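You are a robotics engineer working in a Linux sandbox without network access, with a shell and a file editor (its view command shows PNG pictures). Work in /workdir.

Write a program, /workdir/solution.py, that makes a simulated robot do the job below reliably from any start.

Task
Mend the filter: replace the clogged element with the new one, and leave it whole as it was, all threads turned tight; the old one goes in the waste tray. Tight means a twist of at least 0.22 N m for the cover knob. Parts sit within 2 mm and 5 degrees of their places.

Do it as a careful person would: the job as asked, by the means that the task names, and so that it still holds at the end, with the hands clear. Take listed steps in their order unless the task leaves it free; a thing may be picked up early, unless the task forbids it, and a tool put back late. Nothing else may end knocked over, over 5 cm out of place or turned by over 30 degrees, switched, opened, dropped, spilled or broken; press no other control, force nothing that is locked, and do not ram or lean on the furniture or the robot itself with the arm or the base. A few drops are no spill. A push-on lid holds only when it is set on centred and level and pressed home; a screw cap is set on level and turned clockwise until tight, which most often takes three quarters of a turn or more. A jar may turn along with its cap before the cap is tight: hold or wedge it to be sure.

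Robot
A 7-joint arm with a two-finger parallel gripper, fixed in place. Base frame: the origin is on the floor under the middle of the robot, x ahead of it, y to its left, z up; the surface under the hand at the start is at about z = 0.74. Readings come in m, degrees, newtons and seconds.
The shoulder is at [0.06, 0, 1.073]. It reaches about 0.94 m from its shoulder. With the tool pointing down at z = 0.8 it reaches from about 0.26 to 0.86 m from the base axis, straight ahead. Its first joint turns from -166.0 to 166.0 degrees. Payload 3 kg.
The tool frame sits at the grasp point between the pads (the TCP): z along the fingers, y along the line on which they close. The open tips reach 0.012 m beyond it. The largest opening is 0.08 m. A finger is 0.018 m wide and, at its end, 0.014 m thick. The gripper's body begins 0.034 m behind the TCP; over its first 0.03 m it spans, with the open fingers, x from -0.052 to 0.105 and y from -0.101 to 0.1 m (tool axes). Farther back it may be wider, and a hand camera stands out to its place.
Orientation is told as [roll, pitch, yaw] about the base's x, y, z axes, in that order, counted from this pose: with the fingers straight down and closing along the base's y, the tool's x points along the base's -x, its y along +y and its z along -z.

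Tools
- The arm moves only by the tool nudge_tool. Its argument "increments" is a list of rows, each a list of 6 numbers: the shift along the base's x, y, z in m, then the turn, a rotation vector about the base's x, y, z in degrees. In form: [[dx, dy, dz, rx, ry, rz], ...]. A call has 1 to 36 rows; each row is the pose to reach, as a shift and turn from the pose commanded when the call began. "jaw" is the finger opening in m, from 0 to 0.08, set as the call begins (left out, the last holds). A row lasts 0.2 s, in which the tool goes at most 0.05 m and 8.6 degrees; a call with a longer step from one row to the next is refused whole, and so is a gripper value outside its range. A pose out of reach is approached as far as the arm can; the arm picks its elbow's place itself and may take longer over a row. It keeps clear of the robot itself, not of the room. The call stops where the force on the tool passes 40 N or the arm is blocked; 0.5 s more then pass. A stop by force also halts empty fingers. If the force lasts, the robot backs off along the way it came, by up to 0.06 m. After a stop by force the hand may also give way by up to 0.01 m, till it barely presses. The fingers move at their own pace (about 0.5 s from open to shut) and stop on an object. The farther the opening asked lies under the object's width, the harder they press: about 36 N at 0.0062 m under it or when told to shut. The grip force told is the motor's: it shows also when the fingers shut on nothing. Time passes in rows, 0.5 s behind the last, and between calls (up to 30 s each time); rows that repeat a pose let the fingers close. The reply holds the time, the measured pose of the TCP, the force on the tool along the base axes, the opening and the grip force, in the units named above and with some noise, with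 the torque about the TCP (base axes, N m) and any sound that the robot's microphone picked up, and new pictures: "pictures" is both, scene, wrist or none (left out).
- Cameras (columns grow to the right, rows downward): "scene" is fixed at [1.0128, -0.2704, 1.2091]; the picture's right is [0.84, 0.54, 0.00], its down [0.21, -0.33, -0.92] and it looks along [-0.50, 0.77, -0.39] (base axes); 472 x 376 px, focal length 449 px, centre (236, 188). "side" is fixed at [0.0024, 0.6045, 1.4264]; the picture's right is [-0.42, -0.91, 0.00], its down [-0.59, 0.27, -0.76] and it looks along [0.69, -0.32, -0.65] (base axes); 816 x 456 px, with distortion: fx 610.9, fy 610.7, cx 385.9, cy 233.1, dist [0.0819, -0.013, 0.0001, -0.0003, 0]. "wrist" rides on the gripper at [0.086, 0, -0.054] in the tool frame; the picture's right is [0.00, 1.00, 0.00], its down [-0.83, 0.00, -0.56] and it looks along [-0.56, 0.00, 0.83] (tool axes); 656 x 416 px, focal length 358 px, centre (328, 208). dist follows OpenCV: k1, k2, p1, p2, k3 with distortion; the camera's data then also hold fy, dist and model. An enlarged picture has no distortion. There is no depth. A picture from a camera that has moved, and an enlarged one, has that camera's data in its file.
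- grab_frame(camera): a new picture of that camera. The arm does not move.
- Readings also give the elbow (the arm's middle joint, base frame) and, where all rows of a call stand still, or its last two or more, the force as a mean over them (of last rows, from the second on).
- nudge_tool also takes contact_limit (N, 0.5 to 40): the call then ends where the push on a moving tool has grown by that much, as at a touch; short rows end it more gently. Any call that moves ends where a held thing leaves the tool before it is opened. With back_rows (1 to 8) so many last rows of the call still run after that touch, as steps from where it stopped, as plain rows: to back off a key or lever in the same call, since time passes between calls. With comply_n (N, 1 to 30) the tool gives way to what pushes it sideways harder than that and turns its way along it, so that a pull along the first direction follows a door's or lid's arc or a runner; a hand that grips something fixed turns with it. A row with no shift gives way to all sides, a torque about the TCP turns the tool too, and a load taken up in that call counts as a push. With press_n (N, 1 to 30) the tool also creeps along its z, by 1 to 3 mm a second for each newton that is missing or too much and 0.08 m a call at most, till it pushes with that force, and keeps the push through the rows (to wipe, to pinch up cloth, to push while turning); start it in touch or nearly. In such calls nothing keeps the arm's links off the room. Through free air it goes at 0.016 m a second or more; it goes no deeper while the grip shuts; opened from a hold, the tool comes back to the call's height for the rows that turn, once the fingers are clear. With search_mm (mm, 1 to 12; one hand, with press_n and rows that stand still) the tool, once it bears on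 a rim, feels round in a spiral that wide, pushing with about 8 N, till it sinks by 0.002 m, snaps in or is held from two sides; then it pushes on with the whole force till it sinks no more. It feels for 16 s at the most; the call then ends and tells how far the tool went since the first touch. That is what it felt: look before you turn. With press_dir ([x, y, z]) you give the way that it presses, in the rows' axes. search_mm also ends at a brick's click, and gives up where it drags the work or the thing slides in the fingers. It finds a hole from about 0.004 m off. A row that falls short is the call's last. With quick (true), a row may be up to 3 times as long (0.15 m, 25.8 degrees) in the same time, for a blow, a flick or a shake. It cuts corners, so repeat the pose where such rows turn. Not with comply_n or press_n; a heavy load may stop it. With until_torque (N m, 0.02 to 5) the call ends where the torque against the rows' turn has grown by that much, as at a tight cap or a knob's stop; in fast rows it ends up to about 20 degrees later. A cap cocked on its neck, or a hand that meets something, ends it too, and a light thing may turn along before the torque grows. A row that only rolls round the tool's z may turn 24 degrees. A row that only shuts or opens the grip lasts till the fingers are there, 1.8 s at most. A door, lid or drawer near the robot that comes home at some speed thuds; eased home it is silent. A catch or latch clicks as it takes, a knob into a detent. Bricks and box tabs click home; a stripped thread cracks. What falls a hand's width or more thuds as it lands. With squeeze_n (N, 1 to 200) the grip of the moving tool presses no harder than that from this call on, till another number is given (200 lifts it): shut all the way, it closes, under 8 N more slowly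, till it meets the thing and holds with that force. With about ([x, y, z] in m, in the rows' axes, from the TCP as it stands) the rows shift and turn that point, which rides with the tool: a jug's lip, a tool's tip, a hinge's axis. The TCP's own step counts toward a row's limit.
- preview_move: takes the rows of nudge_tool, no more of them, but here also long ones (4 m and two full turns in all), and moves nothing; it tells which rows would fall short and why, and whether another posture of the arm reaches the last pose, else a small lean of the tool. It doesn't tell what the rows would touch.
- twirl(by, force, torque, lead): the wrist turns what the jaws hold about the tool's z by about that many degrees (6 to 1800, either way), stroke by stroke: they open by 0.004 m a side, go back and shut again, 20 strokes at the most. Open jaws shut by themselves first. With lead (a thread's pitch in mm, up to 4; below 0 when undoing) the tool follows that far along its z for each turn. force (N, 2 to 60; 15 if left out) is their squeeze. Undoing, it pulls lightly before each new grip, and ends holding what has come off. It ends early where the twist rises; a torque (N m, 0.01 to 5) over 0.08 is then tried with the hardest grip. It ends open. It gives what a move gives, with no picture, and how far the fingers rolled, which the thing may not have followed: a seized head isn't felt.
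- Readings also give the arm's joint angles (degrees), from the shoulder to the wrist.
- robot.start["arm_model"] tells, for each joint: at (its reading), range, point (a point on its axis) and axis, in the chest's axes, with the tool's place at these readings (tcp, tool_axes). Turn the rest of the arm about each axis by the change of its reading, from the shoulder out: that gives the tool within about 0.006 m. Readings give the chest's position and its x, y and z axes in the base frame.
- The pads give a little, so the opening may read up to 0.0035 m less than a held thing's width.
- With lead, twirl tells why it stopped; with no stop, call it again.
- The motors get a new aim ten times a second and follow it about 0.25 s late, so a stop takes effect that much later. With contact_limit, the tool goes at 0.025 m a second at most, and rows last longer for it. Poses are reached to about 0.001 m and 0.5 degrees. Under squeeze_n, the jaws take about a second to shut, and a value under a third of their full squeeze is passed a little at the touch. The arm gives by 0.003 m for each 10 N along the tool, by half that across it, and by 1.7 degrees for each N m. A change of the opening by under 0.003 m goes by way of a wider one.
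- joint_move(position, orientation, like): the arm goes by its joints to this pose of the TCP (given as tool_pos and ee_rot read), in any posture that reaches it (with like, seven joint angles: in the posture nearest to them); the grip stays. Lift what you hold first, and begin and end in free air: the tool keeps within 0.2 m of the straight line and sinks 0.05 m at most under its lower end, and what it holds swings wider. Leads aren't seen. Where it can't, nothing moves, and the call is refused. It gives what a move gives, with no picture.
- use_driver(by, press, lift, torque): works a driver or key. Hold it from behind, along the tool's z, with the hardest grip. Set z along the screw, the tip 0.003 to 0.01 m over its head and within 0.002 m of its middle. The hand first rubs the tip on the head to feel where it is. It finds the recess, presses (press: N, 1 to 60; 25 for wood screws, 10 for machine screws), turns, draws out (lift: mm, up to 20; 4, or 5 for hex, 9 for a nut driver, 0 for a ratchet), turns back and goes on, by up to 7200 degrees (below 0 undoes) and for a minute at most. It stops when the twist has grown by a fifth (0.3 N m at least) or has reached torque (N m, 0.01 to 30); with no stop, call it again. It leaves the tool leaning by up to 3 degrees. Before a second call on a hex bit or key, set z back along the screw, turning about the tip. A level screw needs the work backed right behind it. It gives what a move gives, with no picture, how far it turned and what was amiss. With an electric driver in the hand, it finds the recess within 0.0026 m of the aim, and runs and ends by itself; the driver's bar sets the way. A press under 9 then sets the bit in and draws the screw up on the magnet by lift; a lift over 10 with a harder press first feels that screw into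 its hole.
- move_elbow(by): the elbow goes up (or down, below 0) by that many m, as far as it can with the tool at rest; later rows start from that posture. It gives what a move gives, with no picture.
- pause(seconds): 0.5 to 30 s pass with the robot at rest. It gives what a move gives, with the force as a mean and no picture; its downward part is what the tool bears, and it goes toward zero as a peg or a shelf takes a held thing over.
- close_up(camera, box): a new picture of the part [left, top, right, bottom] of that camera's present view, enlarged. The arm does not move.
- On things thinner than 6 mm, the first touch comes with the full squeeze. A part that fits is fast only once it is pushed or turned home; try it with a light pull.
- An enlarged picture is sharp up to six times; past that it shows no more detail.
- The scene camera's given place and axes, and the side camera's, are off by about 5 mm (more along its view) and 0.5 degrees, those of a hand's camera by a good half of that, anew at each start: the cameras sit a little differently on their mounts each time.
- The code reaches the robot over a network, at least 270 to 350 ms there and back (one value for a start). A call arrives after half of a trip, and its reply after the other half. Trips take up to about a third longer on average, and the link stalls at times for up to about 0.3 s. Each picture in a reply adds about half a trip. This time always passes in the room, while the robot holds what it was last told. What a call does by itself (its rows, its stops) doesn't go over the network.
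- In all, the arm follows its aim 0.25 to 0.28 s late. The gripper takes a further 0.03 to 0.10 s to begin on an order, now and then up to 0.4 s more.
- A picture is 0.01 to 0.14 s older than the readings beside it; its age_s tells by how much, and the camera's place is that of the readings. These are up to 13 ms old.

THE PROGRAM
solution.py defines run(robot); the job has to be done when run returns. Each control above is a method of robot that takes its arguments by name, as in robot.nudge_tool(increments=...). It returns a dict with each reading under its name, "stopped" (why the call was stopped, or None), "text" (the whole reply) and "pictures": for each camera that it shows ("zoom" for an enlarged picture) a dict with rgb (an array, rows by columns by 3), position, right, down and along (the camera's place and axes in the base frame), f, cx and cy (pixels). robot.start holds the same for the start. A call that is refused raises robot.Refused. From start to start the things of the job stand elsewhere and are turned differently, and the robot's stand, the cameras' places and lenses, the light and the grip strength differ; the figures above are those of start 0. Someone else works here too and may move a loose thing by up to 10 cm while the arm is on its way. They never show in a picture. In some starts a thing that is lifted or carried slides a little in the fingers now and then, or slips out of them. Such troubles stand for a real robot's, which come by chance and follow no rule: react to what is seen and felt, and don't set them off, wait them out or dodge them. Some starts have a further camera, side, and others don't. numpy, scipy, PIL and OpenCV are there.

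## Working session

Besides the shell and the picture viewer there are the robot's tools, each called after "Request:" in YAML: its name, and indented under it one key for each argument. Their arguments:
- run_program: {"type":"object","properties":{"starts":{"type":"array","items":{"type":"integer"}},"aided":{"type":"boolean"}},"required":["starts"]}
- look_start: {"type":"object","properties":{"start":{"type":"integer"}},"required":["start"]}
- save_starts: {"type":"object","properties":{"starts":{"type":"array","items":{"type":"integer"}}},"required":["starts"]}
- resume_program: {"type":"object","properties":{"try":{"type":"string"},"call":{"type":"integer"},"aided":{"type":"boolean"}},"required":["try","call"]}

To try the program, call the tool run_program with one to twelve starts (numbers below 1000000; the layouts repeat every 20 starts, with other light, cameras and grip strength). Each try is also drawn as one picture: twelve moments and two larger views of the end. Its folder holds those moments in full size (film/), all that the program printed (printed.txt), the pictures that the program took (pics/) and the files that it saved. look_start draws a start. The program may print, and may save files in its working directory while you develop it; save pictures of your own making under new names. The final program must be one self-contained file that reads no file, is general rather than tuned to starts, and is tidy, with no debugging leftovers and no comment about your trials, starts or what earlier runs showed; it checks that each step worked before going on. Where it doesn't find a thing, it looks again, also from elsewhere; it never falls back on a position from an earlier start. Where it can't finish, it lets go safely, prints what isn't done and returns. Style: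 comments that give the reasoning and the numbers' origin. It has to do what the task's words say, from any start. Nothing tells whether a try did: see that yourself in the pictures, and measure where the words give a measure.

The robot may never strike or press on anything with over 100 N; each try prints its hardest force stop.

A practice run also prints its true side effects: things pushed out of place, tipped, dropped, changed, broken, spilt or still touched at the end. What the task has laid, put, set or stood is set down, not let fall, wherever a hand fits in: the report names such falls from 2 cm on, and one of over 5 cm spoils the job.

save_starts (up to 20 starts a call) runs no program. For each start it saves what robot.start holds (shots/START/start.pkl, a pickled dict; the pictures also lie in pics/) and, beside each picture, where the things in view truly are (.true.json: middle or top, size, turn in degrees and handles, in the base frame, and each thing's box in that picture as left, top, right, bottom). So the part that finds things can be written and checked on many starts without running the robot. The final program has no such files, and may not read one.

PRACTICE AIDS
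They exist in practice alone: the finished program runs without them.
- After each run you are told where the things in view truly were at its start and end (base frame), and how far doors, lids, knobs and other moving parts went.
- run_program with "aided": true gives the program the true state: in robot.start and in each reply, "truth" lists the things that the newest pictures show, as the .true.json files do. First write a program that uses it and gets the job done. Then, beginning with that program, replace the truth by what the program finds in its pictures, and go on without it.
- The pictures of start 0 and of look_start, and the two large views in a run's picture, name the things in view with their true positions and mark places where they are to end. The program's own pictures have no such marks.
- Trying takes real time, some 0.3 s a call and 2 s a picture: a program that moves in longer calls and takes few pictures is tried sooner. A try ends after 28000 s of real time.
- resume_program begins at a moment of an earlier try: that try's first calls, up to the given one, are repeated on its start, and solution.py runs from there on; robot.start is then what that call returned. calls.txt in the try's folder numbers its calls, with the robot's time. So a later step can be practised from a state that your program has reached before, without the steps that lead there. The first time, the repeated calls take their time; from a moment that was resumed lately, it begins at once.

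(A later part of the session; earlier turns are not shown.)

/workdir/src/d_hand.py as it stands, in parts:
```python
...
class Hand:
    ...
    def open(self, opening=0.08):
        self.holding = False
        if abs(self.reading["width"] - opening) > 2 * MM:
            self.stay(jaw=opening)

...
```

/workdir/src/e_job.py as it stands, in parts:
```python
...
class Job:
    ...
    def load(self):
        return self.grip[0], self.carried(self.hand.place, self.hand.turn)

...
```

```bash
cd /workdir; ls runs | tail -20; grep -v "^   #" runs/015_start6/log.txt | cut -c1-230 | sed -n 1,220p
```

```text
010_start1
011_start3
012_start3
013_start3
014_start11
014_start15
014_start16
014_start17
015_start0
015_start1
015_start12
015_start13
015_start15
015_start17
015_start2
015_start4
015_start5
015_start6
015_start8
015_start9
> measure_filter  [589.9, -147.4, 740.0] #3 wall 6
  near 1 knob [591.1, -147.6, 830.5] tilt 0.0@0 q 0.87 moved [1.2, -0.2, -2.5] err [1.1, 2.4, -2.5] tilt 0
  near 2 cover [592.2, -147.6, 789.1] tilt 0.0@0 q 0.60 moved [2.3, -0.2, -4.9] err [2.2, 2.4, -4.9] tilt 0
  near 3 knob [589.5, -147.9, 832.8] tilt 0.0@0 q 0.83 moved [-0.4, -0.5, -0.2] err [-0.5, 2.1, -0.2] tilt 0
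  near 4 cover [589.2, -147.6, 794.4] tilt 0.0@0 q 0.61 moved [-0.7, -0.2, 0.4] err [-0.8, 2.4, 0.4] tilt 0
  near 5 knob [588.7, -149.7, 832.9] tilt 0.0@0 q 0.76 moved [-1.1, -1.0, 0.3] err [-1.3, 0.3, -0.1] tilt 0
  near 6 cover [588.5, -150.0, 794.4] tilt 0.0@0 q 0.60 moved [-1.4, -1.3, 0.9] err [-1.5, 0.0, 0.4] tilt 0
  near 7 knob [589.9, -149.6, 833.3] tilt 0.0@0 q 0.77 moved [-0.0, 0.4, 0.4] err [-0.1, 0.4, 0.3] tilt 0
  near 8 cover [589.9, -149.4, 794.5] tilt 0.0@0 q 0.49 moved [0.0, 0.5, 0.6] err [-0.1, 0.6, 0.5] tilt 0
  near 9 knob [587.3, -150.1, 833.9] tilt 0.0@0 q 0.74 moved [-2.7, -0.2, 0.9] err [-2.7, -0.1, 0.9] tilt 0
  near 10 cover [589.9, -149.9, 793.6] tilt 0.0@0 q 0.80 moved [-0.0, -0.1, -0.4] err [-0.1, 0.1, -0.4] tilt 0
< measure_filter (True, [590.0, -149.9, 739.4], [-1.7, -0.2, 0.9], [-0.11, -0.13, -0.18], -0.1, [[771.0, -413.0, 740.0], [765.0, 2.0, 740.0]])
> search new element [590.0, -149.9, 739.4] #15 wall 45
> guesses new element  0.7  #18 wall 53
< guesses ['[709.5, 8.4, 759.2] tilt 0.8@18', '[712.7, 10.6, 754.9] tilt 92.1@31', '[704.7, 6.0, 764.2] tilt 90.7@-148']
> confirm new element   #18 wall 53
  near 11 new element [705.7, 5.4, 762.1] tilt 0.3@35 q 0.78 moved [-3.8, -3.0, 3.0] err [-0.3, 0.4, -0.9] tilt 0
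  near 12 new element None q 0.00 moved None 
  near 13 new element None q 0.00 moved None 
< confirm [705.3, 5.1, 763.5] tilt 0.3@3
< search [705.3, 5.1, 763.5] tilt 0.3@3
> find_tray #21 wall 62
< find_tray (array([ 0.54399222, -0.35846168,  0.73937805]), 116.49238395690918)
> put_aside knob #23 wall 69
  near 14 knob [590.1, -149.9, 832.0] tilt 1.2@24 q 0.83 moved [0.1, -0.0, -0.4] err [0.1, 0.1, -1.0] tilt 0
> grasp knob [590.1, -149.9, 832.0] tilt 1.2@24 #25 wall 73
> plan_grip knob [590.1, -149.9, 832.0] tilt 1.2@24 #25 wall 73
< plan_grip (-0.064208984375, 0, np.float64(0.056400000000000006))
  near 15 knob [589.8, -149.9, 833.2] tilt 0.2@28 q 0.74 moved [-0.2, 0.0, 1.3] err [-0.2, 0.1, 0.2] tilt 0
  near 16 knob [590.1, -149.7, 833.2] tilt 0.3@-38 q 0.80 moved [0.2, 0.2, -0.1] err [0.1, 0.3, 0.2] tilt 0
< grasp True
> unscrew #33 wall 92
< unscrew True
  near 17 knob [589.3, -150.1, 864.7] tilt 1.0@-171 q 0.83 moved [1.5, 0.9, 0.6] err [0.3, 0.9, 0.7] tilt 1
> set_down [450.0, -149.8, 739.4] -0.1 0.0 #40 wall 395
  near 18 knob [450.7, -149.3, 872.6] tilt 1.3@-23 q 0.83 moved [0.5, 0.7, -0.5] err [-0.3, 0.7, 0.6] tilt 1
  near 19 knob [450.6, -149.0, 769.7] tilt 1.3@-10 q 0.81 moved [0.0, 0.0, 0.3] err [-0.4, 1.0, 0.7] tilt 1
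  near 20 knob [449.5, -149.8, 755.6] tilt 2.2@-3 q 0.78 moved [-0.5, -0.1, 0.2] err [-0.5, 0.2, 0.6] tilt 1
< set_down True
  near 21 knob [449.8, -149.5, 754.7] tilt 2.0@-56 q 0.81 moved [0.3, 0.4, -0.9] err [-0.2, 0.5, -0.3] tilt 0
< put_aside True
> put_aside cover #53 wall 429
  near 22 cover [589.8, -149.8, 793.9] tilt 0.5@-164 q 0.82 moved [-0.1, 0.1, 0.5] err [-0.2, 0.2, -0.1] tilt 0
> grasp cover [589.8, -149.8, 793.9] tilt 0.5@-164 #56 wall 433
> plan_grip cover [589.8, -149.8, 793.9] tilt 0.5@-164 #56 wall 433
< plan_grip (-0.064208984375, 0, 0.08)
  near 23 cover [590.0, -149.9, 794.3] tilt 0.0@58 q 0.85 moved [0.2, -0.1, 0.5] err [0.0, 0.1, 0.3] tilt 0
  near 24 cover [589.7, -149.5, 794.5] tilt 0.1@161 q 0.85 moved [-0.3, 0.4, 0.1] err [-0.3, 0.5, 0.5] tilt 0
< grasp True
  near 25 cover [591.0, -149.3, 872.5] tilt 0.0@137 q 0.86 moved [0.2, 0.4, -0.6] err [-0.0, 0.7, 0.5] tilt 0
> set_down [480.1, -29.8, 739.4] -0.1 0.0 #67 wall 454
  near 26 cover [479.6, -29.9, 878.6] tilt 0.1@78 q 0.85 moved [0.1, -0.2, 0.9] err [0.6, 0.1, 0.6] tilt 0
  near 27 cover [479.9, -31.4, 778.2] tilt 0.0@73 q 0.88 moved [-0.3, -0.3, -0.8] err [-0.1, 0.6, 0.2] tilt 0
  near 28 cover [479.8, -30.9, 764.2] tilt 0.2@162 q 0.88 moved [0.3, 0.2, 0.4] err [-0.2, 1.1, 0.2] tilt 0
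< set_down True
  near 29 cover [479.5, -31.1, 763.5] tilt 0.2@142 q 0.83 moved [-0.3, -0.2, -0.7] err [-0.5, 0.9, -0.5] tilt 0
< put_aside True
> discard #79 wall 479
> find_tray #79 wall 479
< find_tray (array([ 0.5453552 , -0.35723546,  0.73937805]), 116.32821655273438)
  near 30 clogged element [590.2, -149.6, 775.8] tilt 0.6@-112 q 0.62 moved [0.2, 0.3, -0.6] err [0.2, 0.4, -1.2] tilt 0
> grasp clogged element [590.2, -149.6, 775.8] tilt 0.6@-112 #85 wall 488
> plan_grip clogged element [590.2, -149.6, 775.8] tilt 0.6@-112 #85 wall 488
< plan_grip (-0.064208984375, 0, np.float64(0.06))
  near 31 clogged element [590.0, -149.7, 776.8] tilt 0.0@111 q 0.80 moved [-0.2, -0.1, 0.9] err [0.0, 0.3, -0.2] tilt 0
  near 32 clogged element [590.0, -149.0, 776.8] tilt 0.0@119 q 0.76 moved [-0.1, 0.7, 0.0] err [-0.0, 1.0, -0.2] tilt 0
< grasp True
  near 33 clogged element [589.8, -149.4, 871.4] tilt 0.2@81 q 0.76 moved [0.2, -0.3, 0.2] err [-0.2, 0.6, 0.4] tilt 0
> set_down [545.4, -357.2, 743.4] -33.2 0.0 #96 wall 508
  near 34 clogged element [543.5, -358.4, 879.2] tilt 0.4@48 q 0.76 moved [-0.7, -0.1, -0.1] err [0.5, 0.6, 0.2] tilt 0
  near 35 clogged element [544.9, -356.1, 782.5] tilt 0.4@68 q 0.79 moved [0.3, 0.5, 0.5] err [-0.1, 0.9, 0.5] tilt 0
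  near 36 clogged element [545.3, -356.7, 767.0] tilt 0.3@26 q 0.78 moved [-0.1, 0.5, -0.4] err [0.3, 0.3, 0.0] tilt 0
< set_down True
> find_tray #104 wall 529
< find_tray (array([ 0.54565549, -0.3571845 ,  0.73937805]), 116.20797348022461)
  near 37 clogged element [545.9, -357.1, 765.4] tilt 0.1@-25 q 0.79 moved [0.6, -0.4, -1.6] err [0.9, -0.1, -1.6] tilt 0
< discard True
> fit new element #111 wall 538
  near 38 new element [705.9, 5.3, 761.3] tilt 0.4@46 q 0.79 moved [0.6, 0.2, -2.2] err [-0.1, 0.3, -1.7] tilt 0
> take new element [705.9, 5.3, 761.3] tilt 0.4@46 #114 wall 544
> grasp new element [705.9, 5.3, 761.3] tilt 0.4@46 #114 wall 544
> plan_grip new element [705.9, 5.3, 761.3] tilt 0.4@46 #114 wall 544
< plan_grip (np.float64(-0.064208984375), 0, np.float64(0.06))
  near 39 new element [705.6, 5.6, 763.2] tilt 0.1@-28 q 0.91 moved [-0.3, 0.2, 1.9] err [-0.4, 0.6, 0.2] tilt 0
  near 40 new element [705.5, 6.4, 763.4] tilt 0.3@-56 q 0.84 moved [-0.2, 0.8, 0.2] err [-0.5, 0.4, 0.4] tilt 0
< grasp True
  near 41 new element [704.9, 5.4, 777.3] tilt 0.1@-105 q 0.84 moved [-0.0, -0.1, -0.8] err [-0.1, 0.4, -0.7] tilt 0
< take True
> lower_onto_stud new element #125 wall 560
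  near 42 new element [589.6, -149.6, 876.3] tilt 0.4@-5 q 0.81 moved [0.0, -0.4, 0.8] err [-0.4, 0.4, 0.3] tilt 0
  near 43 new element [590.7, -148.4, 811.6] tilt 0.5@-4 q 0.80 moved [-0.5, 0.1, -0.2] err [-0.3, 0.6, -0.4] tilt 0
  near 44 new element [590.4, -149.1, 780.1] tilt 0.2@-39 q 0.81 moved [0.8, 0.6, -0.3] err [0.4, 0.9, 0.1] tilt 0
< lower_onto_stud True
  near 45 new element [590.1, -149.6, 775.9] tilt 0.5@26 q 0.62 moved [-0.3, -0.6, -4.2] err [0.1, 0.4, -1.1] tilt 0
< fit True
> fit cover #139 wall 592
  near 46 cover [479.6, -31.0, 763.4] tilt 0.2@92 q 0.82 moved [0.2, 0.1, -0.1] err [-0.4, 1.0, -0.6] tilt 0
> take cover [479.6, -31.0, 763.4] tilt 0.2@92 #142 wall 596
> grasp cover [479.6, -31.0, 763.4] tilt 0.2@92 #142 wall 596
> plan_grip cover [479.6, -31.0, 763.4] tilt 0.2@92 #142 wall 596
< plan_grip (np.float64(-0.064208984375), 0, 0.08)
  near 47 cover [479.9, -31.1, 764.2] tilt 0.2@175 q 0.89 moved [0.3, -0.1, 0.8] err [-0.1, 0.9, 0.2] tilt 0
  near 48 cover [478.9, -30.3, 764.2] tilt 0.2@170 q 0.90 moved [-1.0, 0.8, 0.0] err [-0.1, 0.7, 0.2] tilt 0
< grasp True
  near 49 cover [479.0, -30.5, 778.4] tilt 0.0@89 q 0.88 moved [0.1, 0.2, -0.4] err [-0.0, 0.5, 0.4] tilt 0
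< take True
> lower_onto_stud cover #153 wall 615
> search cover [590.6, -150.9, 878.0] #156 wall 625
> guesses cover  0.7  #159 wall 628
< guesses []
> guesses cover  0.8  #159 wall 632
< guesses []
> guesses cover  0.7  #162 wall 669
< guesses []
> guesses cover  0.8  #162 wall 673
< guesses ['[767.3, -169.7, 768.0] tilt 150.2@138', '[739.2, -214.1, 789.4] tilt 141.8@-172', '[752.5, -75.9, 765.5] tilt 136.9@-170']
> confirm cover   #162 wall 696
  near 50 cover None q 0.00 moved None 
  near 51 cover None q 0.00 moved None 
  near 52 cover None q 0.00 moved None 
  near 53 cover None q 0.00 moved None 
  near 54 cover None q 0.00 moved None 
  near 55 cover None q 0.00 moved None 
< confirm None
> guesses cover  0.7  #169 wall 726
< guesses ['[455.8, -360.3, 776.1] tilt 94.7@33']
> confirm cover   #169 wall 729
  near 56 cover None q 0.00 moved None 
  near 57 cover None q 0.00 moved None 
  near 58 cover None q 0.00 moved None 
  near 59 cover None q 0.00 moved None 
< confirm None
> guesses cover  0.8  #173 wall 740
< guesses []
> guesses cover  0.7  #175 wall 771
< guesses ['[371.4, -31.9, 756.0] tilt 179.3@-51', '[372.9, -30.0, 764.6] tilt 2.4@-150', '[373.1, -31.5, 766.0] tilt 103.4@43']
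> confirm cover   #175 wall 774
  near 60 cover [369.2, -33.7, 758.8] tilt 179.2@157 q 0.77 moved [-2.2, -1.7, 2.8] err [0.2, 1.3, -5.2] tilt 180
  near 61 cover [368.6, -35.6, 773.2] tilt 6.9@61 q 0.57 moved [-4.3, -5.6, 8.6] err [-0.4, -0.6, 9.2] tilt 180
  near 62 cover [373.3, -30.6, 762.2] tilt 119.8@45 q 0.50 moved [0.2, 0.9, -3.8] err [4.3, 4.4, -1.8] tilt 180
  near 63 cover [368.8, -35.1, 743.5] tilt 13.5@-136 q 0.60 moved [-2.6, -3.1, -12.5] err [-0.2, -0.1, -20.5] tilt 180
< confirm [369.3, -33.7, 759.1] tilt 178.8@154
< search [369.3, -33.7, 759.1] tilt 178.8@154
> fit cover #177 wall 781
  near 64 cover [368.4, -35.1, 763.5] tilt 180.0@153 q 0.74 moved [-0.8, -1.4, 4.4] err [-0.6, -0.1, -0.5] tilt 180
> take cover [368.4, -35.1, 763.5] tilt 180.0@153 #179 wall 785
> grasp cover [368.4, -35.1, 763.5] tilt 180.0@153 #179 wall 785
> plan_grip cover [368.4, -35.1, 763.5] tilt 180.0@153 #179 wall 785
< plan_grip (np.float64(-0.064208984375), -33, 0.08)
  near 65 cover [368.6, -34.9, 763.8] tilt 179.8@155 q 0.84 moved [0.1, 0.2, 0.3] err [-0.4, 0.1, -0.2] tilt 180
  near 66 cover [368.5, -34.9, 764.0] tilt 180.0@53 q 0.85 moved [-0.1, 0.0, 0.2] err [-0.5, 0.1, 0.0] tilt 180
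< grasp True
  near 67 cover [368.1, -34.7, 778.9] tilt 179.5@2 q 0.90 moved [0.3, -0.1, 0.2] err [0.1, 0.3, -0.1] tilt 180
> set_down [480.1, 10.2, 739.4] 89.9 -16.7 #191 wall 804
  near 68 cover [480.8, 10.1, 789.4] tilt 179.5@-111 q 0.85 moved [-0.2, 0.2, 0.7] err [-0.2, 0.1, 0.4] tilt 179
  near 69 cover [481.0, 10.5, 777.8] tilt 179.4@-109 q 0.87 moved [0.9, -0.3, -0.7] err [0.0, -0.5, 0.8] tilt 179
  near 70 cover [480.7, 9.0, 764.5] tilt 179.2@-109 q 0.91 moved [-0.3, 0.3, 0.3] err [-0.3, 0.0, 0.5] tilt 179
< set_down True
< take False
< fit False
> fit cover #199 wall 825
  near 71 cover [480.6, 8.9, 763.1] tilt 179.5@-170 q 0.72 moved [-0.1, -0.1, -1.4] err [-0.4, -0.1, -0.9] tilt 179
> take cover [480.6, 8.9, 763.1] tilt 179.5@-170 #203 wall 831
> grasp cover [480.6, 8.9, 763.1] tilt 179.5@-170 #203 wall 831
> plan_grip cover [480.6, 8.9, 763.1] tilt 179.5@-170 #203 wall 831
< plan_grip (np.float64(-0.064208984375), -33, 0.08)
< grasp False
< take False
< fit False
> fit cover #206 wall 836
  near 72 cover [480.4, 8.9, 762.9] tilt 179.2@-156 q 0.78 moved [-0.2, 0.0, -0.2] err [-0.6, -0.1, -1.1] tilt 179
> take cover [480.4, 8.9, 762.9] tilt 179.2@-156 #210 wall 840
> grasp cover [480.4, 8.9, 762.9] tilt 179.2@-156 #210 wall 840
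> plan_grip cover [480.4, 8.9, 762.9] tilt 179.2@-156 #210 wall 840
< plan_grip (np.float64(29.935791015625), -33, 0.08)
  near 73 cover [480.6, 8.8, 763.7] tilt 179.8@-153 q 0.80 moved [0.2, -0.1, 0.8] err [-0.4, -0.2, -0.3] tilt 179
  near 74 cover [480.3, 8.9, 763.9] tilt 179.9@46 q 0.85 moved [-0.3, 0.1, 0.2] err [0.3, -0.1, -0.1] tilt 180
< grasp True
  near 75 cover [480.4, 9.6, 777.8] tilt 179.7@40 q 0.90 moved [0.2, 0.5, 0.3] err [0.4, 0.6, -0.2] tilt 180
> set_down [450.1, 10.2, 739.4] -90.1 55.0 #224 wall 857
> search cover [450.3, 1.8, 793.0] #228 wall 866
> guesses cover  0.7  #232 wall 872
< guesses ['[833.0, -83.6, 723.5] tilt 5.0@110', '[835.3, -84.1, 721.5] tilt 10.6@148', '[436.4, 77.2, 769.1] tilt 90.6@-63']
> confirm cover   #232 wall 876
  near 76 cover None q 0.00 moved None 
  near 77 cover None q 0.00 moved None 
  near 78 cover None q 0.00 moved None 
  near 79 cover None q 0.00 moved None 
  near 80 cover None q 0.00 moved None 
  near 81 cover None q 0.00 moved None 
< confirm None
> guesses cover  0.8  #238 wall 889
< guesses ['[729.0, -158.9, 778.5] tilt 147.5@164', '[742.6, -162.7, 778.2] tilt 155.5@166']
> confirm cover   #238 wall 912
  near 82 cover None q 0.00 moved None 
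  near 83 cover None q 0.00 moved None 
  near 84 cover None q 0.00 moved None 
  near 85 cover None q 0.00 moved None 
  near 86 cover None q 0.00 moved None 
  near 87 cover None q 0.00 moved None 
< confirm None
> guesses cover  0.7  #247 wall 938
< guesses ['[438.8, 73.0, 761.9] tilt 89.0@-65']
> confirm cover   #247 wall 941
  near 88 cover [436.3, 76.5, 769.1] tilt 90.1@-63 q 0.67 moved [-2.5, 3.5, 7.2] err [0.3, 0.5, -0.9] tilt 90
  near 89 cover [431.0, 87.5, 768.9] tilt 90.5@116 q 0.50 moved [-7.8, 14.5, 7.0] err [-5.0, 11.5, -1.1] tilt 90
< confirm [436.2, 76.2, 769.5] tilt 89.8@-63
< search [436.2, 76.2, 769.5] tilt 89.8@-63
> fit cover #250 wall 948
  near 90 cover [433.1, 76.1, 773.3] tilt 89.5@-64 q 0.71 moved [-3.1, -0.1, 3.9] err [-2.9, 0.1, 3.3] tilt 90
> take cover [433.1, 76.1, 773.3] tilt 89.5@-64 #253 wall 952
> grasp cover [433.1, 76.1, 773.3] tilt 89.5@-64 #253 wall 952
> plan_grip cover [433.1, 76.1, 773.3] tilt 89.5@-64 #253 wall 952
< plan_grip (np.float64(115.76739296627109), -33, 0.08)
  near 91 cover [436.7, 76.2, 770.0] tilt 89.8@-63 q 0.87 moved [3.6, 0.1, -3.3] err [0.7, 0.2, -0.0] tilt 90
  near 92 cover [437.0, 75.9, 769.9] tilt 89.6@-63 q 0.88 moved [0.3, -0.3, -0.1] err [-0.0, -0.1, -0.1] tilt 90
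< grasp True
  near 93 cover [437.5, 75.6, 786.0] tilt 89.6@-63 q 0.83 moved [0.1, 0.0, -0.0] err [0.5, -0.4, -0.0] tilt 90
> set_down [480.1, -29.8, 739.4] 89.9 55.0 #265 wall 969
  near 94 cover [479.8, -29.0, 803.5] tilt 2.3@-73 q 0.95 moved [-0.4, 0.9, 0.1] err [-0.2, 1.0, 0.5] tilt 2
```

```bash
cd /workdir; cut -c1-260 runs/015_start1/log.txt | sed -n 30,90p
```

```text
< confirm [472.0, 143.7, 764.8] tilt 0.0@-163
< search [472.0, 143.7, 764.8] tilt 0.0@-163
> find_tray #17 wall 57
   #18 nudge 10  40.0 [524.5, -48.2, 967.7] [0.1, 0.0, 0.2] F [0.0, -0.1, -0.1] w 0.0802   
   #19 move_ 0 {'by': 0.3} 41.1 [524.4, -48.0, 967.6] [0.1, 0.0, 0.3] F [0.6, 0.1, 0.0] w 0.0802  ['out of reach, approached as far as the arm can: row 1'] [-68, -11, 63, 141, 14, 45, -16]
< find_tray (array([ 0.58008736, -0.27649471,  0.74017321]), 93.25072479248047)
> put_aside knob #20 wall 65
   #21 nudge 3  43.1 [593.4, -48.3, 937.4] [0.0, 0.1, 0.2] F [0.1, -0.3, 0.4] w 0.0802   
   #22 move_ 0 {'by': 0.3} 44.6 [593.2, -48.8, 937.2] [0.1, 0.0, 0.2] F [0.0, 0.4, -0.8] w 0.0802  ['out of reach, approached as far as the arm can: row 1'] [-57, 14, 52, 129, -16, 44, 6]
  near 14 knob [589.7, -49.6, 833.2] tilt 0.9@16 q 0.85 moved [-0.1, 0.0, 0.0] err [-0.3, 0.4, 0.2] tilt 0
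> grasp knob [589.7, -49.6, 833.2] tilt 0.9@16 #23 wall 70
> plan_grip knob [589.7, -49.6, 833.2] tilt 0.9@16 #23 wall 70
< plan_grip (0.06821722537279129, 0, np.float64(0.056400000000000006))
   #24 nudge 3 {'jaw': np.float64(0.056400000000000006)} 47.2 [593.2, -48.6, 937.2] [0.1, 0.0, 0.3] F [-1.5, 1.0, -0.7] w 0.0559   
   #25 nudge 2  48.4 [589.5, -49.4, 890.3] [0.1, 0.1, 0.3] F [0.5, 0.1, 0.6] w 0.0559   
   #26 nudge 5 {'contact_limit': 4} 50.3 [588.6, -51.1, 871.2] [0.1, 0.0, 0.2] F [0.2, 0.4, -0.4] w 0.0559   
   #27 nudge 4 {'contact_limit': 4} 52.0 [589.4, -50.1, 852.4] [0.1, 0.0, 0.3] F [-0.9, 0.7, -0.9] w 0.0559   
   #28 nudge 3 {'contact_limit': 4} 53.5 [590.5, -49.5, 839.5] [0.1, 0.1, 0.3] F [-0.4, 0.2, -0.2] w 0.0559   
  near 15 knob [587.3, -49.5, 836.1] tilt 1.3@177 q 0.74 moved [-2.5, 0.1, 2.9] err [-2.7, 0.5, 3.1] tilt 0
   #30 nudge 3 {'contact_limit': 4} 55.9 [586.6, -50.0, 843.1] [0.1, 0.0, 0.2] F [0.4, -0.1, -0.2] w 0.0559   
   #31 nudge 5 {'jaw': 0, 'squeeze_n': 30} 58.0 [586.6, -50.0, 843.1] [0.1, 0.0, 0.2] F [1.0, -0.5, -0.2] w 0.0356   
  near 16 knob [589.4, -49.3, 834.2] tilt 0.1@-13 q 0.78 moved [2.1, 0.1, -1.8] err [-0.6, 0.7, 1.2] tilt 0
< grasp True
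> unscrew #32 wall 90
   #33 twirl 0 {'by': -1800, 'force': 30, 'lead': -1.25} 124.3 [589.7, -50.1, 846.1] [0.8, -0.1, -129.4] F [1.0, -0.4, 0.3] w 0.0544  ['fingers rolled: -950.0'] [-62, 34, 55, 128, -46, 40, -204]
   #34 twirl 0 {'by': -1800, 'force': 30, 'lead': -1.25} 198.7 [590.0, -50.3, 850.6] [-0.2, 0.3, -138.1] F [0.1, -0.6, -1.3] w 0.0543  ['fingers rolled: -890.0'] [-53, 27, 45, 129, -33, 36, -205]
   #35 twirl 0 {'by': -1800, 'force': 30, 'lead': -1.25} 229.8 [589.5, -49.7, 856.5] [0.0, 0.1, -138.1] F [0.5, 0.4, -0.2] w 0.035 it has come off its thread and is still held ['fingers rolled: -360.0'] [-55, 27, 48, 129, -34, 37, -204]
   #36 nudge 5 {'jaw': 0, 'squeeze_n': 30} 231.7 [589.6, -49.8, 856.5] [0.0, 0.1, -138.1] F [0.1, -0.4, -0.6] w 0.035   
< unscrew True
   #37 nudge 1 {'contact_limit': 12} 233.2 [589.9, -50.0, 871.3] [0.0, 0.1, -138.1] F [-0.1, 0.1, -0.1] w 0.035   
  near 17 knob [590.1, -49.0, 860.9] tilt 0.4@-140 q 0.81 moved [0.2, 1.0, -3.4] err [0.1, 1.0, 0.9] tilt 0
> set_down [449.9, -49.8, 740.2] 0.1 0.0 #39 wall 367
   #40 nudge 1  235.9 [589.3, -50.6, 879.7] [0.0, 0.1, -138.1] F [0.5, -0.1, -0.2] w 0.035   
   #41 nudge 19  240.6 [518.3, -49.8, 881.4] [-0.2, 0.0, 108.3] F [0.4, -0.2, -1.0] w 0.035   
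   #42 nudge 18  243.3 [489.5, -48.9, 880.1] [-0.2, -0.2, 61.8] F [0.2, 0.2, 0.5] w 0.0 stopped in row 9: the held thing left the tool; the commande ['heard: thud'] 
   #43 nudge 3 {'jaw': np.float64(0.056400000000000006)} 244.9 [489.4, -48.7, 880.0] [-0.1, -0.2, 61.8] F [0.1, -0.6, -0.7] w 0.0558  ['heard: thud, thud'] 
> search knob [489.7, -49.9, 869.7] #43 wall 379
   #44 nudge 3  246.5 [491.2, -49.2, 916.0] [0.2, -0.2, 61.8] F [-0.3, 0.1, -0.3] w 0.0558   
   #45 nudge 12  249.7 [423.6, -49.5, 967.3] [0.1, 0.1, -0.1] F [-0.5, -0.7, -0.4] w 0.0558   
   #46 move_ 0 {'by': 0.3} 251.4 [423.2, -48.9, 967.5] [0.0, 0.1, 0.0] F [-0.2, 0.6, -0.5] w 0.0558  ['out of reach, approached as far as the arm can: row 1'] [-23, -24, 16, 159, 9, 44, -15]
> guesses knob  0.7  #47 wall 385
< guesses []
> guesses knob  0.8  #47 wall 385
< guesses []
   #48 nudge 8  255.2 [424.1, 172.1, 967.9] [-0.1, 0.1, -0.1] F [-0.3, 0.4, 0.8] w 0.0558   
   #49 move_ 0 {'by': 0.3} 256.7 [425.2, 172.1, 967.8] [0.0, 0.0, 0.0] F [-0.7, -0.4, 0.2] w 0.0558  ['out of reach, approached as far as the arm can: row 1'] [5, -17, 21, 153, 9, 43, 19]
> guesses knob  0.7  #50 wall 390
< guesses []
> guesses knob  0.8  #50 wall 391
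< guesses []
   #51 nudge 15  262.3 [425.6, -270.8, 967.2] [0.3, 0.1, 0.0] F [0.0, -0.2, 0.1] w 0.0558   
   #52 move_ 0 {'by': 0.3} 263.5 [425.6, -270.8, 967.2] [0.1, 0.0, 0.0] F [-0.5, 0.2, 0.2] w 0.0558  ['out of reach, approached as far as the arm can: row 1'] [-20, -7, -17, 144, -3, 44, -34]
> guesses knob  0.7  #53 wall 396
< guesses []
> guesses knob  0.8  #53 wall 396
< guesses []
   #54 nudge 8  268.1 [322.8, -66.9, 966.6] [0.0, 0.0, -0.1] F [-0.1, 0.3, -0.1] w 0.0558   
   #55 move_ 0 {'by': 0.3} 269.3 [323.0, -67.0, 966.9] [0.1, 0.1, 0.0] F [0.2, -0.1, 0.2] w 0.0558  ['out of reach, approached as far as the arm can: row 1'] [4, -48, -23, 174, -21, 53, 1]
> guesses knob  0.7  #56 wall 401
< guesses []
> guesses knob  0.8  #56 wall 401
```

```bash
cd /workdir; python3 -V; python3 - <<'E'
import pickle
s=pickle.load(open('shots/0/start.pkl','rb')); print(s['arm_model']['range'])
E
for d in runs/014_* runs/015_*; do echo == $d; grep -n -E "^> search|^< search" $d/log.txt | cut -c1-120; done
```

```text
Python 3.13.15
[[-164.0, 164.0], [-99.0, 99.0], [-164.0, 164.0], [6.0, 174.0], [-164.0, 164.0], [-33.0, 179.0], [-209.0, 119.0]]
== runs/014_start11
18:> search new element [487.7, 417.8, 740.2] #10 wall 16
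28:< search [328.6, 589.5, 764.4] tilt 0.3@90
102:> search cover [487.7, 417.9, 831.4] #73 wall 278
114:< search [487.5, 417.7, 794.6] tilt 0.4@-29
161:> search clogged element [487.3, 417.4, 818.8] #112 wall 353
172:< search [487.4, 417.7, 777.4] tilt 1.1@-14
== runs/014_start15
18:> search new element [594.1, 453.2, 739.9] #10 wall 18
26:< search [472.0, 410.4, 762.0] tilt 0.4@105
235:> search knob [589.5, 440.8, 868.1] #176 wall 475
249:< search [529.6, 412.1, 754.8] tilt 179.3@51
287:> search knob [470.8, 386.8, 761.0] #206 wall 533
296:< search [469.8, 385.1, 757.0] tilt 89.5@-44
== runs/014_start16
18:> search new element [199.7, 639.4, 739.9] #10 wall 17
28:< search [52.3, 658.5, 763.1] tilt 0.5@92
102:> search cover [198.4, 639.6, 860.5] #73 wall 291
114:< search [199.7, 639.3, 793.6] tilt 0.5@11
== runs/014_start17
18:> search new element [488.0, 488.4, 739.6] #10 wall 18
28:< search [537.0, 654.0, 763.1] tilt 0.3@14
107:> search cover [362.3, 422.7, 835.4] #77 wall 280
119:< search [278.9, 497.7, 762.0] tilt 179.1@158
149:> search cover [363.9, 424.2, 771.1] #106 wall 347
159:< search [360.6, 420.3, 768.9] tilt 90.1@-45
328:> search cover [361.2, 420.0, 835.8] #250 wall 567
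340:< search [381.3, 402.2, 762.4] tilt 178.1@-91
516:> search cover [365.7, 426.2, 794.6] #383 wall 834
526:< search [384.3, 372.5, 769.1] tilt 90.4@47
== runs/015_start0
20:> search new element [557.9, 416.9, 739.4] #12 wall 39
30:< search [514.2, 568.5, 763.7] tilt 0.2@50
61:> search knob [507.7, 365.4, 869.4] #38 wall 379
75:< search [514.2, 374.1, 756.1] tilt 0.2@159
== runs/015_start1
19:> search new element [589.9, -49.6, 740.2] #11 wall 40
31:< search [472.0, 143.7, 764.8] tilt 0.0@-163
66:> search knob [489.7, -49.9, 869.7] #43 wall 379
== runs/015_start12
22:> search new element [589.9, -49.8, 739.7] #14 wall 43
32:< search [597.0, 194.2, 764.5] tilt 0.1@41
== runs/015_start13
21:> search new element [199.6, 589.9, 739.6] #13 wall 36
33:< search [40.2, 621.8, 762.5] tilt 0.5@90
== runs/015_start15
21:> search new element [594.2, 453.3, 740.4] #13 wall 42
29:< search [472.3, 410.4, 762.9] tilt 0.4@104
91:> search cover [593.3, 453.7, 845.9] #65 wall 441
104:< search [594.3, 453.3, 794.3] tilt 0.1@-55
234:> search cover [445.4, 531.0, 879.8] #166 wall 653
245:< search [431.3, 525.5, 763.7] tilt 1.3@-157
== runs/015_start17
22:> search new element [488.0, 488.4, 739.4] #14 wall 38
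34:< search [536.2, 654.0, 763.4] tilt 0.2@8
== runs/015_start2
21:> search new element [487.4, 417.3, 740.0] #13 wall 42
34:< search [165.2, 554.7, 764.0] tilt 0.2@128
== runs/015_start4
20:> search new element [593.4, 310.7, 739.4] #12 wall 39
30:< search [685.4, 409.8, 763.0] tilt 0.6@39
92:> search cover [593.1, 310.3, 846.8] #63 wall 410
106:< search [593.5, 310.4, 793.8] tilt 0.5@-55
233:> search cover [599.2, 149.0, 877.9] #164 wall 614
245:< search [680.6, 61.4, 763.8] tilt 179.6@-154
249:> search cover [680.6, 61.4, 763.8] #171 wall 632
260:< search [680.3, 61.6, 763.3] tilt 179.7@-173
== runs/015_start5
19:> search new element [590.2, -150.5, 739.5] #11 wall 30
34:< search [483.2, 205.4, 764.3] tilt 0.9@67
== runs/015_start6
23:> search new element [590.0, -149.9, 739.4] #15 wall 45
35:< search [705.3, 5.1, 763.5] tilt 0.3@3
213:> search cover [590.6, -150.9, 878.0] #156 wall 625
260:< search [369.3, -33.7, 759.1] tilt 178.8@154
329:> search cover [450.3, 1.8, 793.0] #228 wall 866
371:< search [436.2, 76.2, 769.5] tilt 89.8@-63
== runs/015_start8
18:> search new element [589.7, -0.0, 739.4] #10 wall 29
35:< search [716.9, 350.9, 763.6] tilt 0.2@-22
== runs/015_start9
22:> search new element [590.3, -199.9, 739.8] #14 wall 43
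32:< search [589.6, -21.1, 763.2] tilt 0.4@36
```

```bash
cd /workdir; for d in runs/014_* runs/015_*; do echo == $d; grep -E "near [0-9]+ new element" $d/log.txt | awk '{print $2,$5,$6,$7}' | head -8 | tr '\n' ';'; echo; done; cat dev/fake.py
```

```text
== runs/014_start11
11 [328.7, 589.8, 763.4];12 [328.7, 589.8, 763.4];13 None q 0.00;51 [328.6, 590.0, 762.9];52 [328.5, 589.9, 764.0];53 [327.8, 590.6, 764.1];54 [328.4, 590.4, 876.2];55 [486.0, 418.1, 876.6];
== runs/014_start15
11 [472.1, 410.5, 761.8];36 [472.0, 410.4, 762.0];37 [471.9, 410.4, 763.6];38 [471.7, 410.9, 763.9];39 [471.1, 408.4, 876.0];40 [593.5, 455.5, 877.4];41 [595.8, 455.7, 810.5];42 [593.4, 453.6, 778.7];
== runs/014_start16
11 [52.4, 658.7, 762.5];12 None q 0.00;13 None q 0.00;45 [52.1, 659.0, 761.8];46 [52.4, 659.0, 763.4];47 [51.2, 658.9, 763.5];48 [51.7, 658.8, 876.7];49 [200.5, 638.2, 877.6];
== runs/014_start17
11 [537.1, 654.5, 762.3];12 None q 0.00;13 None q 0.00;50 [536.8, 654.4, 762.6];51 [537.9, 655.2, 761.8];52 [538.5, 654.9, 762.1];53 [539.7, 654.1, 876.6];54 [521.2, 297.7, 877.1];
== runs/015_start0
11 [514.3, 568.8, 762.7];12 None q 0.00;13 None q 0.00;46 [514.0, 568.9, 762.3];47 [514.2, 569.1, 763.0];48 [513.8, 569.4, 763.1];49 [514.1, 570.0, 777.4];50 [559.9, 416.6, 878.0];
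== runs/015_start1
11 [472.6, 144.1, 763.2];12 None q 0.00;13 None q 0.00;
== runs/015_start12
11 [597.4, 194.5, 762.9];36 [597.9, 195.1, 762.6];37 [597.9, 195.0, 763.5];38 [597.8, 195.0, 763.5];39 [597.8, 196.0, 777.7];40 [590.1, -49.6, 878.1];41 [590.5, -49.4, 812.2];42 [590.1, -49.1, 780.9];
== runs/015_start13
11 [40.2, 621.9, 762.2];12 None q 0.00;13 None q 0.00;38 [40.6, 621.9, 762.0];39 [40.3, 621.9, 763.2];40 [39.9, 621.9, 763.3];41 [39.6, 620.8, 777.7];42 [199.7, 589.7, 881.0];
== runs/015_start15
11 [472.4, 410.5, 762.6];43 [472.3, 410.5, 762.2];44 [472.0, 410.3, 763.8];45 [471.3, 410.2, 764.0];46 [472.2, 410.1, 779.0];47 [596.1, 454.2, 879.0];48 [593.8, 453.2, 811.7];49 [595.0, 453.7, 781.7];
== runs/015_start17
11 [536.3, 654.5, 762.6];12 None q 0.00;13 None q 0.00;38 [536.8, 654.5, 762.3];39 [537.8, 655.3, 761.5];40 [537.3, 655.1, 761.8];41 [536.8, 655.3, 776.5];42 [341.1, 568.2, 809.2];
== runs/015_start2
11 [165.3, 555.1, 763.1];36 [165.4, 555.1, 762.5];37 [165.2, 554.7, 763.9];38 [164.5, 555.3, 763.9];39 [164.7, 555.2, 778.9];40 [486.9, 418.1, 878.0];41 [486.2, 419.0, 813.0];42 [487.6, 418.0, 781.4];
== runs/015_start4
11 [685.5, 410.3, 761.9];12 None q 0.00;13 None q 0.00;45 [685.9, 410.2, 761.6];46 [685.6, 409.8, 763.4];47 [685.0, 409.9, 763.5];48 [684.6, 408.5, 778.4];49 [595.4, 310.9, 878.8];
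== runs/015_start5
11 [484.1, 206.2, 762.3];36 [484.6, 206.4, 761.6];37 [483.8, 206.0, 763.1];38 [483.7, 205.8, 763.2];39 [483.7, 206.2, 777.7];40 [590.3, -150.8, 880.1];41 [591.2, -151.1, 811.2];42 [591.2, -150.2, 779.8];
== runs/015_start6
11 [705.7, 5.4, 762.1];12 None q 0.00;13 None q 0.00;38 [705.9, 5.3, 761.3];39 [705.6, 5.6, 763.2];40 [705.5, 6.4, 763.4];41 [704.9, 5.4, 777.3];42 [589.6, -149.6, 876.3];
== runs/015_start8
11 [717.3, 351.1, 762.6];12 None q 0.00;13 None q 0.00;38 [717.4, 351.6, 762.3];39 [717.2, 351.5, 763.3];40 [717.3, 351.3, 763.3];41 [717.5, 351.2, 778.3];42 [589.6, 1.0, 879.1];
== runs/015_start9
11 [589.9, -21.0, 762.6];36 [589.8, -21.1, 762.3];37 [589.7, -21.0, 763.4];38 [589.3, -21.1, 764.7];39 [589.8, -21.1, 779.8];40 [590.0, -201.2, 879.9];41 [589.8, -200.4, 811.3];42 [591.0, -200.4, 780.3];
# smoke test of the planning code with a kinematic fake robot
import sys,pickle,glob,time; sys.path.insert(0,'dev')
exec(''.join(open(f).read() for f in sorted(glob.glob('/workdir/src/*.py'))))
class R:
    Refused=RuntimeError
    def __init__(s):
        s.start=pickle.load(open('shots/17/start.pkl','rb')); s.p=np.array(s.start['tool_pos']); s.t=Rotation.from_euler('xyz',s.start['ee_rot'],degrees=True); s.w=0.08; s.j=52
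    def r(s): return dict(stopped=None,text='',tool_pos=s.p.tolist(),ee_rot=s.t.as_euler('xyz',degrees=True).tolist(),width=s.w,**{'joint angles':[0]*6+[s.j]})
    def nudge_tool(s,increments,jaw=None,**k):
        a=np.array(increments); assert len(a)<=36
        ts=Rotation.from_rotvec(np.vstack([[0,0,0],a[:,3:]]),degrees=True)
        assert np.degrees((ts[1:]*ts[:-1].inv()).magnitude()).max()<8.6
        s.p=s.p+a[-1,:3]; s.t=ts[-1]*s.t; s.j-=a[-1,5]; print('  nudge',len(a),np.round(s.p,3),np.round(s.t.as_euler('xyz',degrees=True)),k); return s.r()
    def preview_move(s,increments): assert len(increments)<=36; print('  preview',len(increments),np.round(increments[-1][3:])); return dict(text='ok')
j=Job(R()); j.stud=np.array([.488,.488,.74]); j.facing=45; j.tray=(np.array([.715,.337,.74]),-69); j.leaflet=[np.array([.832,.519,.74]),np.array([.581,.713,.74])]
j.poses={KNOB:KNOB.standing([.447,.338],.74),NEW:NEW.standing([.488,.488],.754)}
j.check_grip=lambda: j.load()[1]
pose=Pose(np.array([.384,.373,.77]),heading(47))
for pose in (pose,Pose(np.array([.38,.40,.764]),-UP)):
  for k in range(4):
    t=time.time(); yaw,pitch,o=j.plan_grip(COVER,pose); print('plan',yaw,pitch,o,'%.1fs'%(time.time()-t))
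    pl=j.grip_place(COVER,pose,yaw,pitch); j.travel(pl,yaw,pitch); j.hand.move(pl,0.01); j.note_grip(COVER,pose)
    if j.well_held(): print('WELL'); j.grip=None; break
    j.hand.rise(pl[2]+0.015)
    def sd(spot,yaw,pitch):
        j.travel(spot-j.carried(0,orientation(yaw,pitch)).mid,yaw,pitch); j.hand.move(j.hand.aim-UP*(COVER.bottom(j.load()[1])-.74),0.01); j.release(); return True
    j.set_down=sd; t=time.time(); j.park(); pose=j.poses.pop(COVER); print('parked',np.round(pose.mid,3),np.round(pose.axis,2),'%.1fs'%(time.time()-t))
    if tilt(pose.axis)<10: pose=Pose(pose.mid,UP)
```

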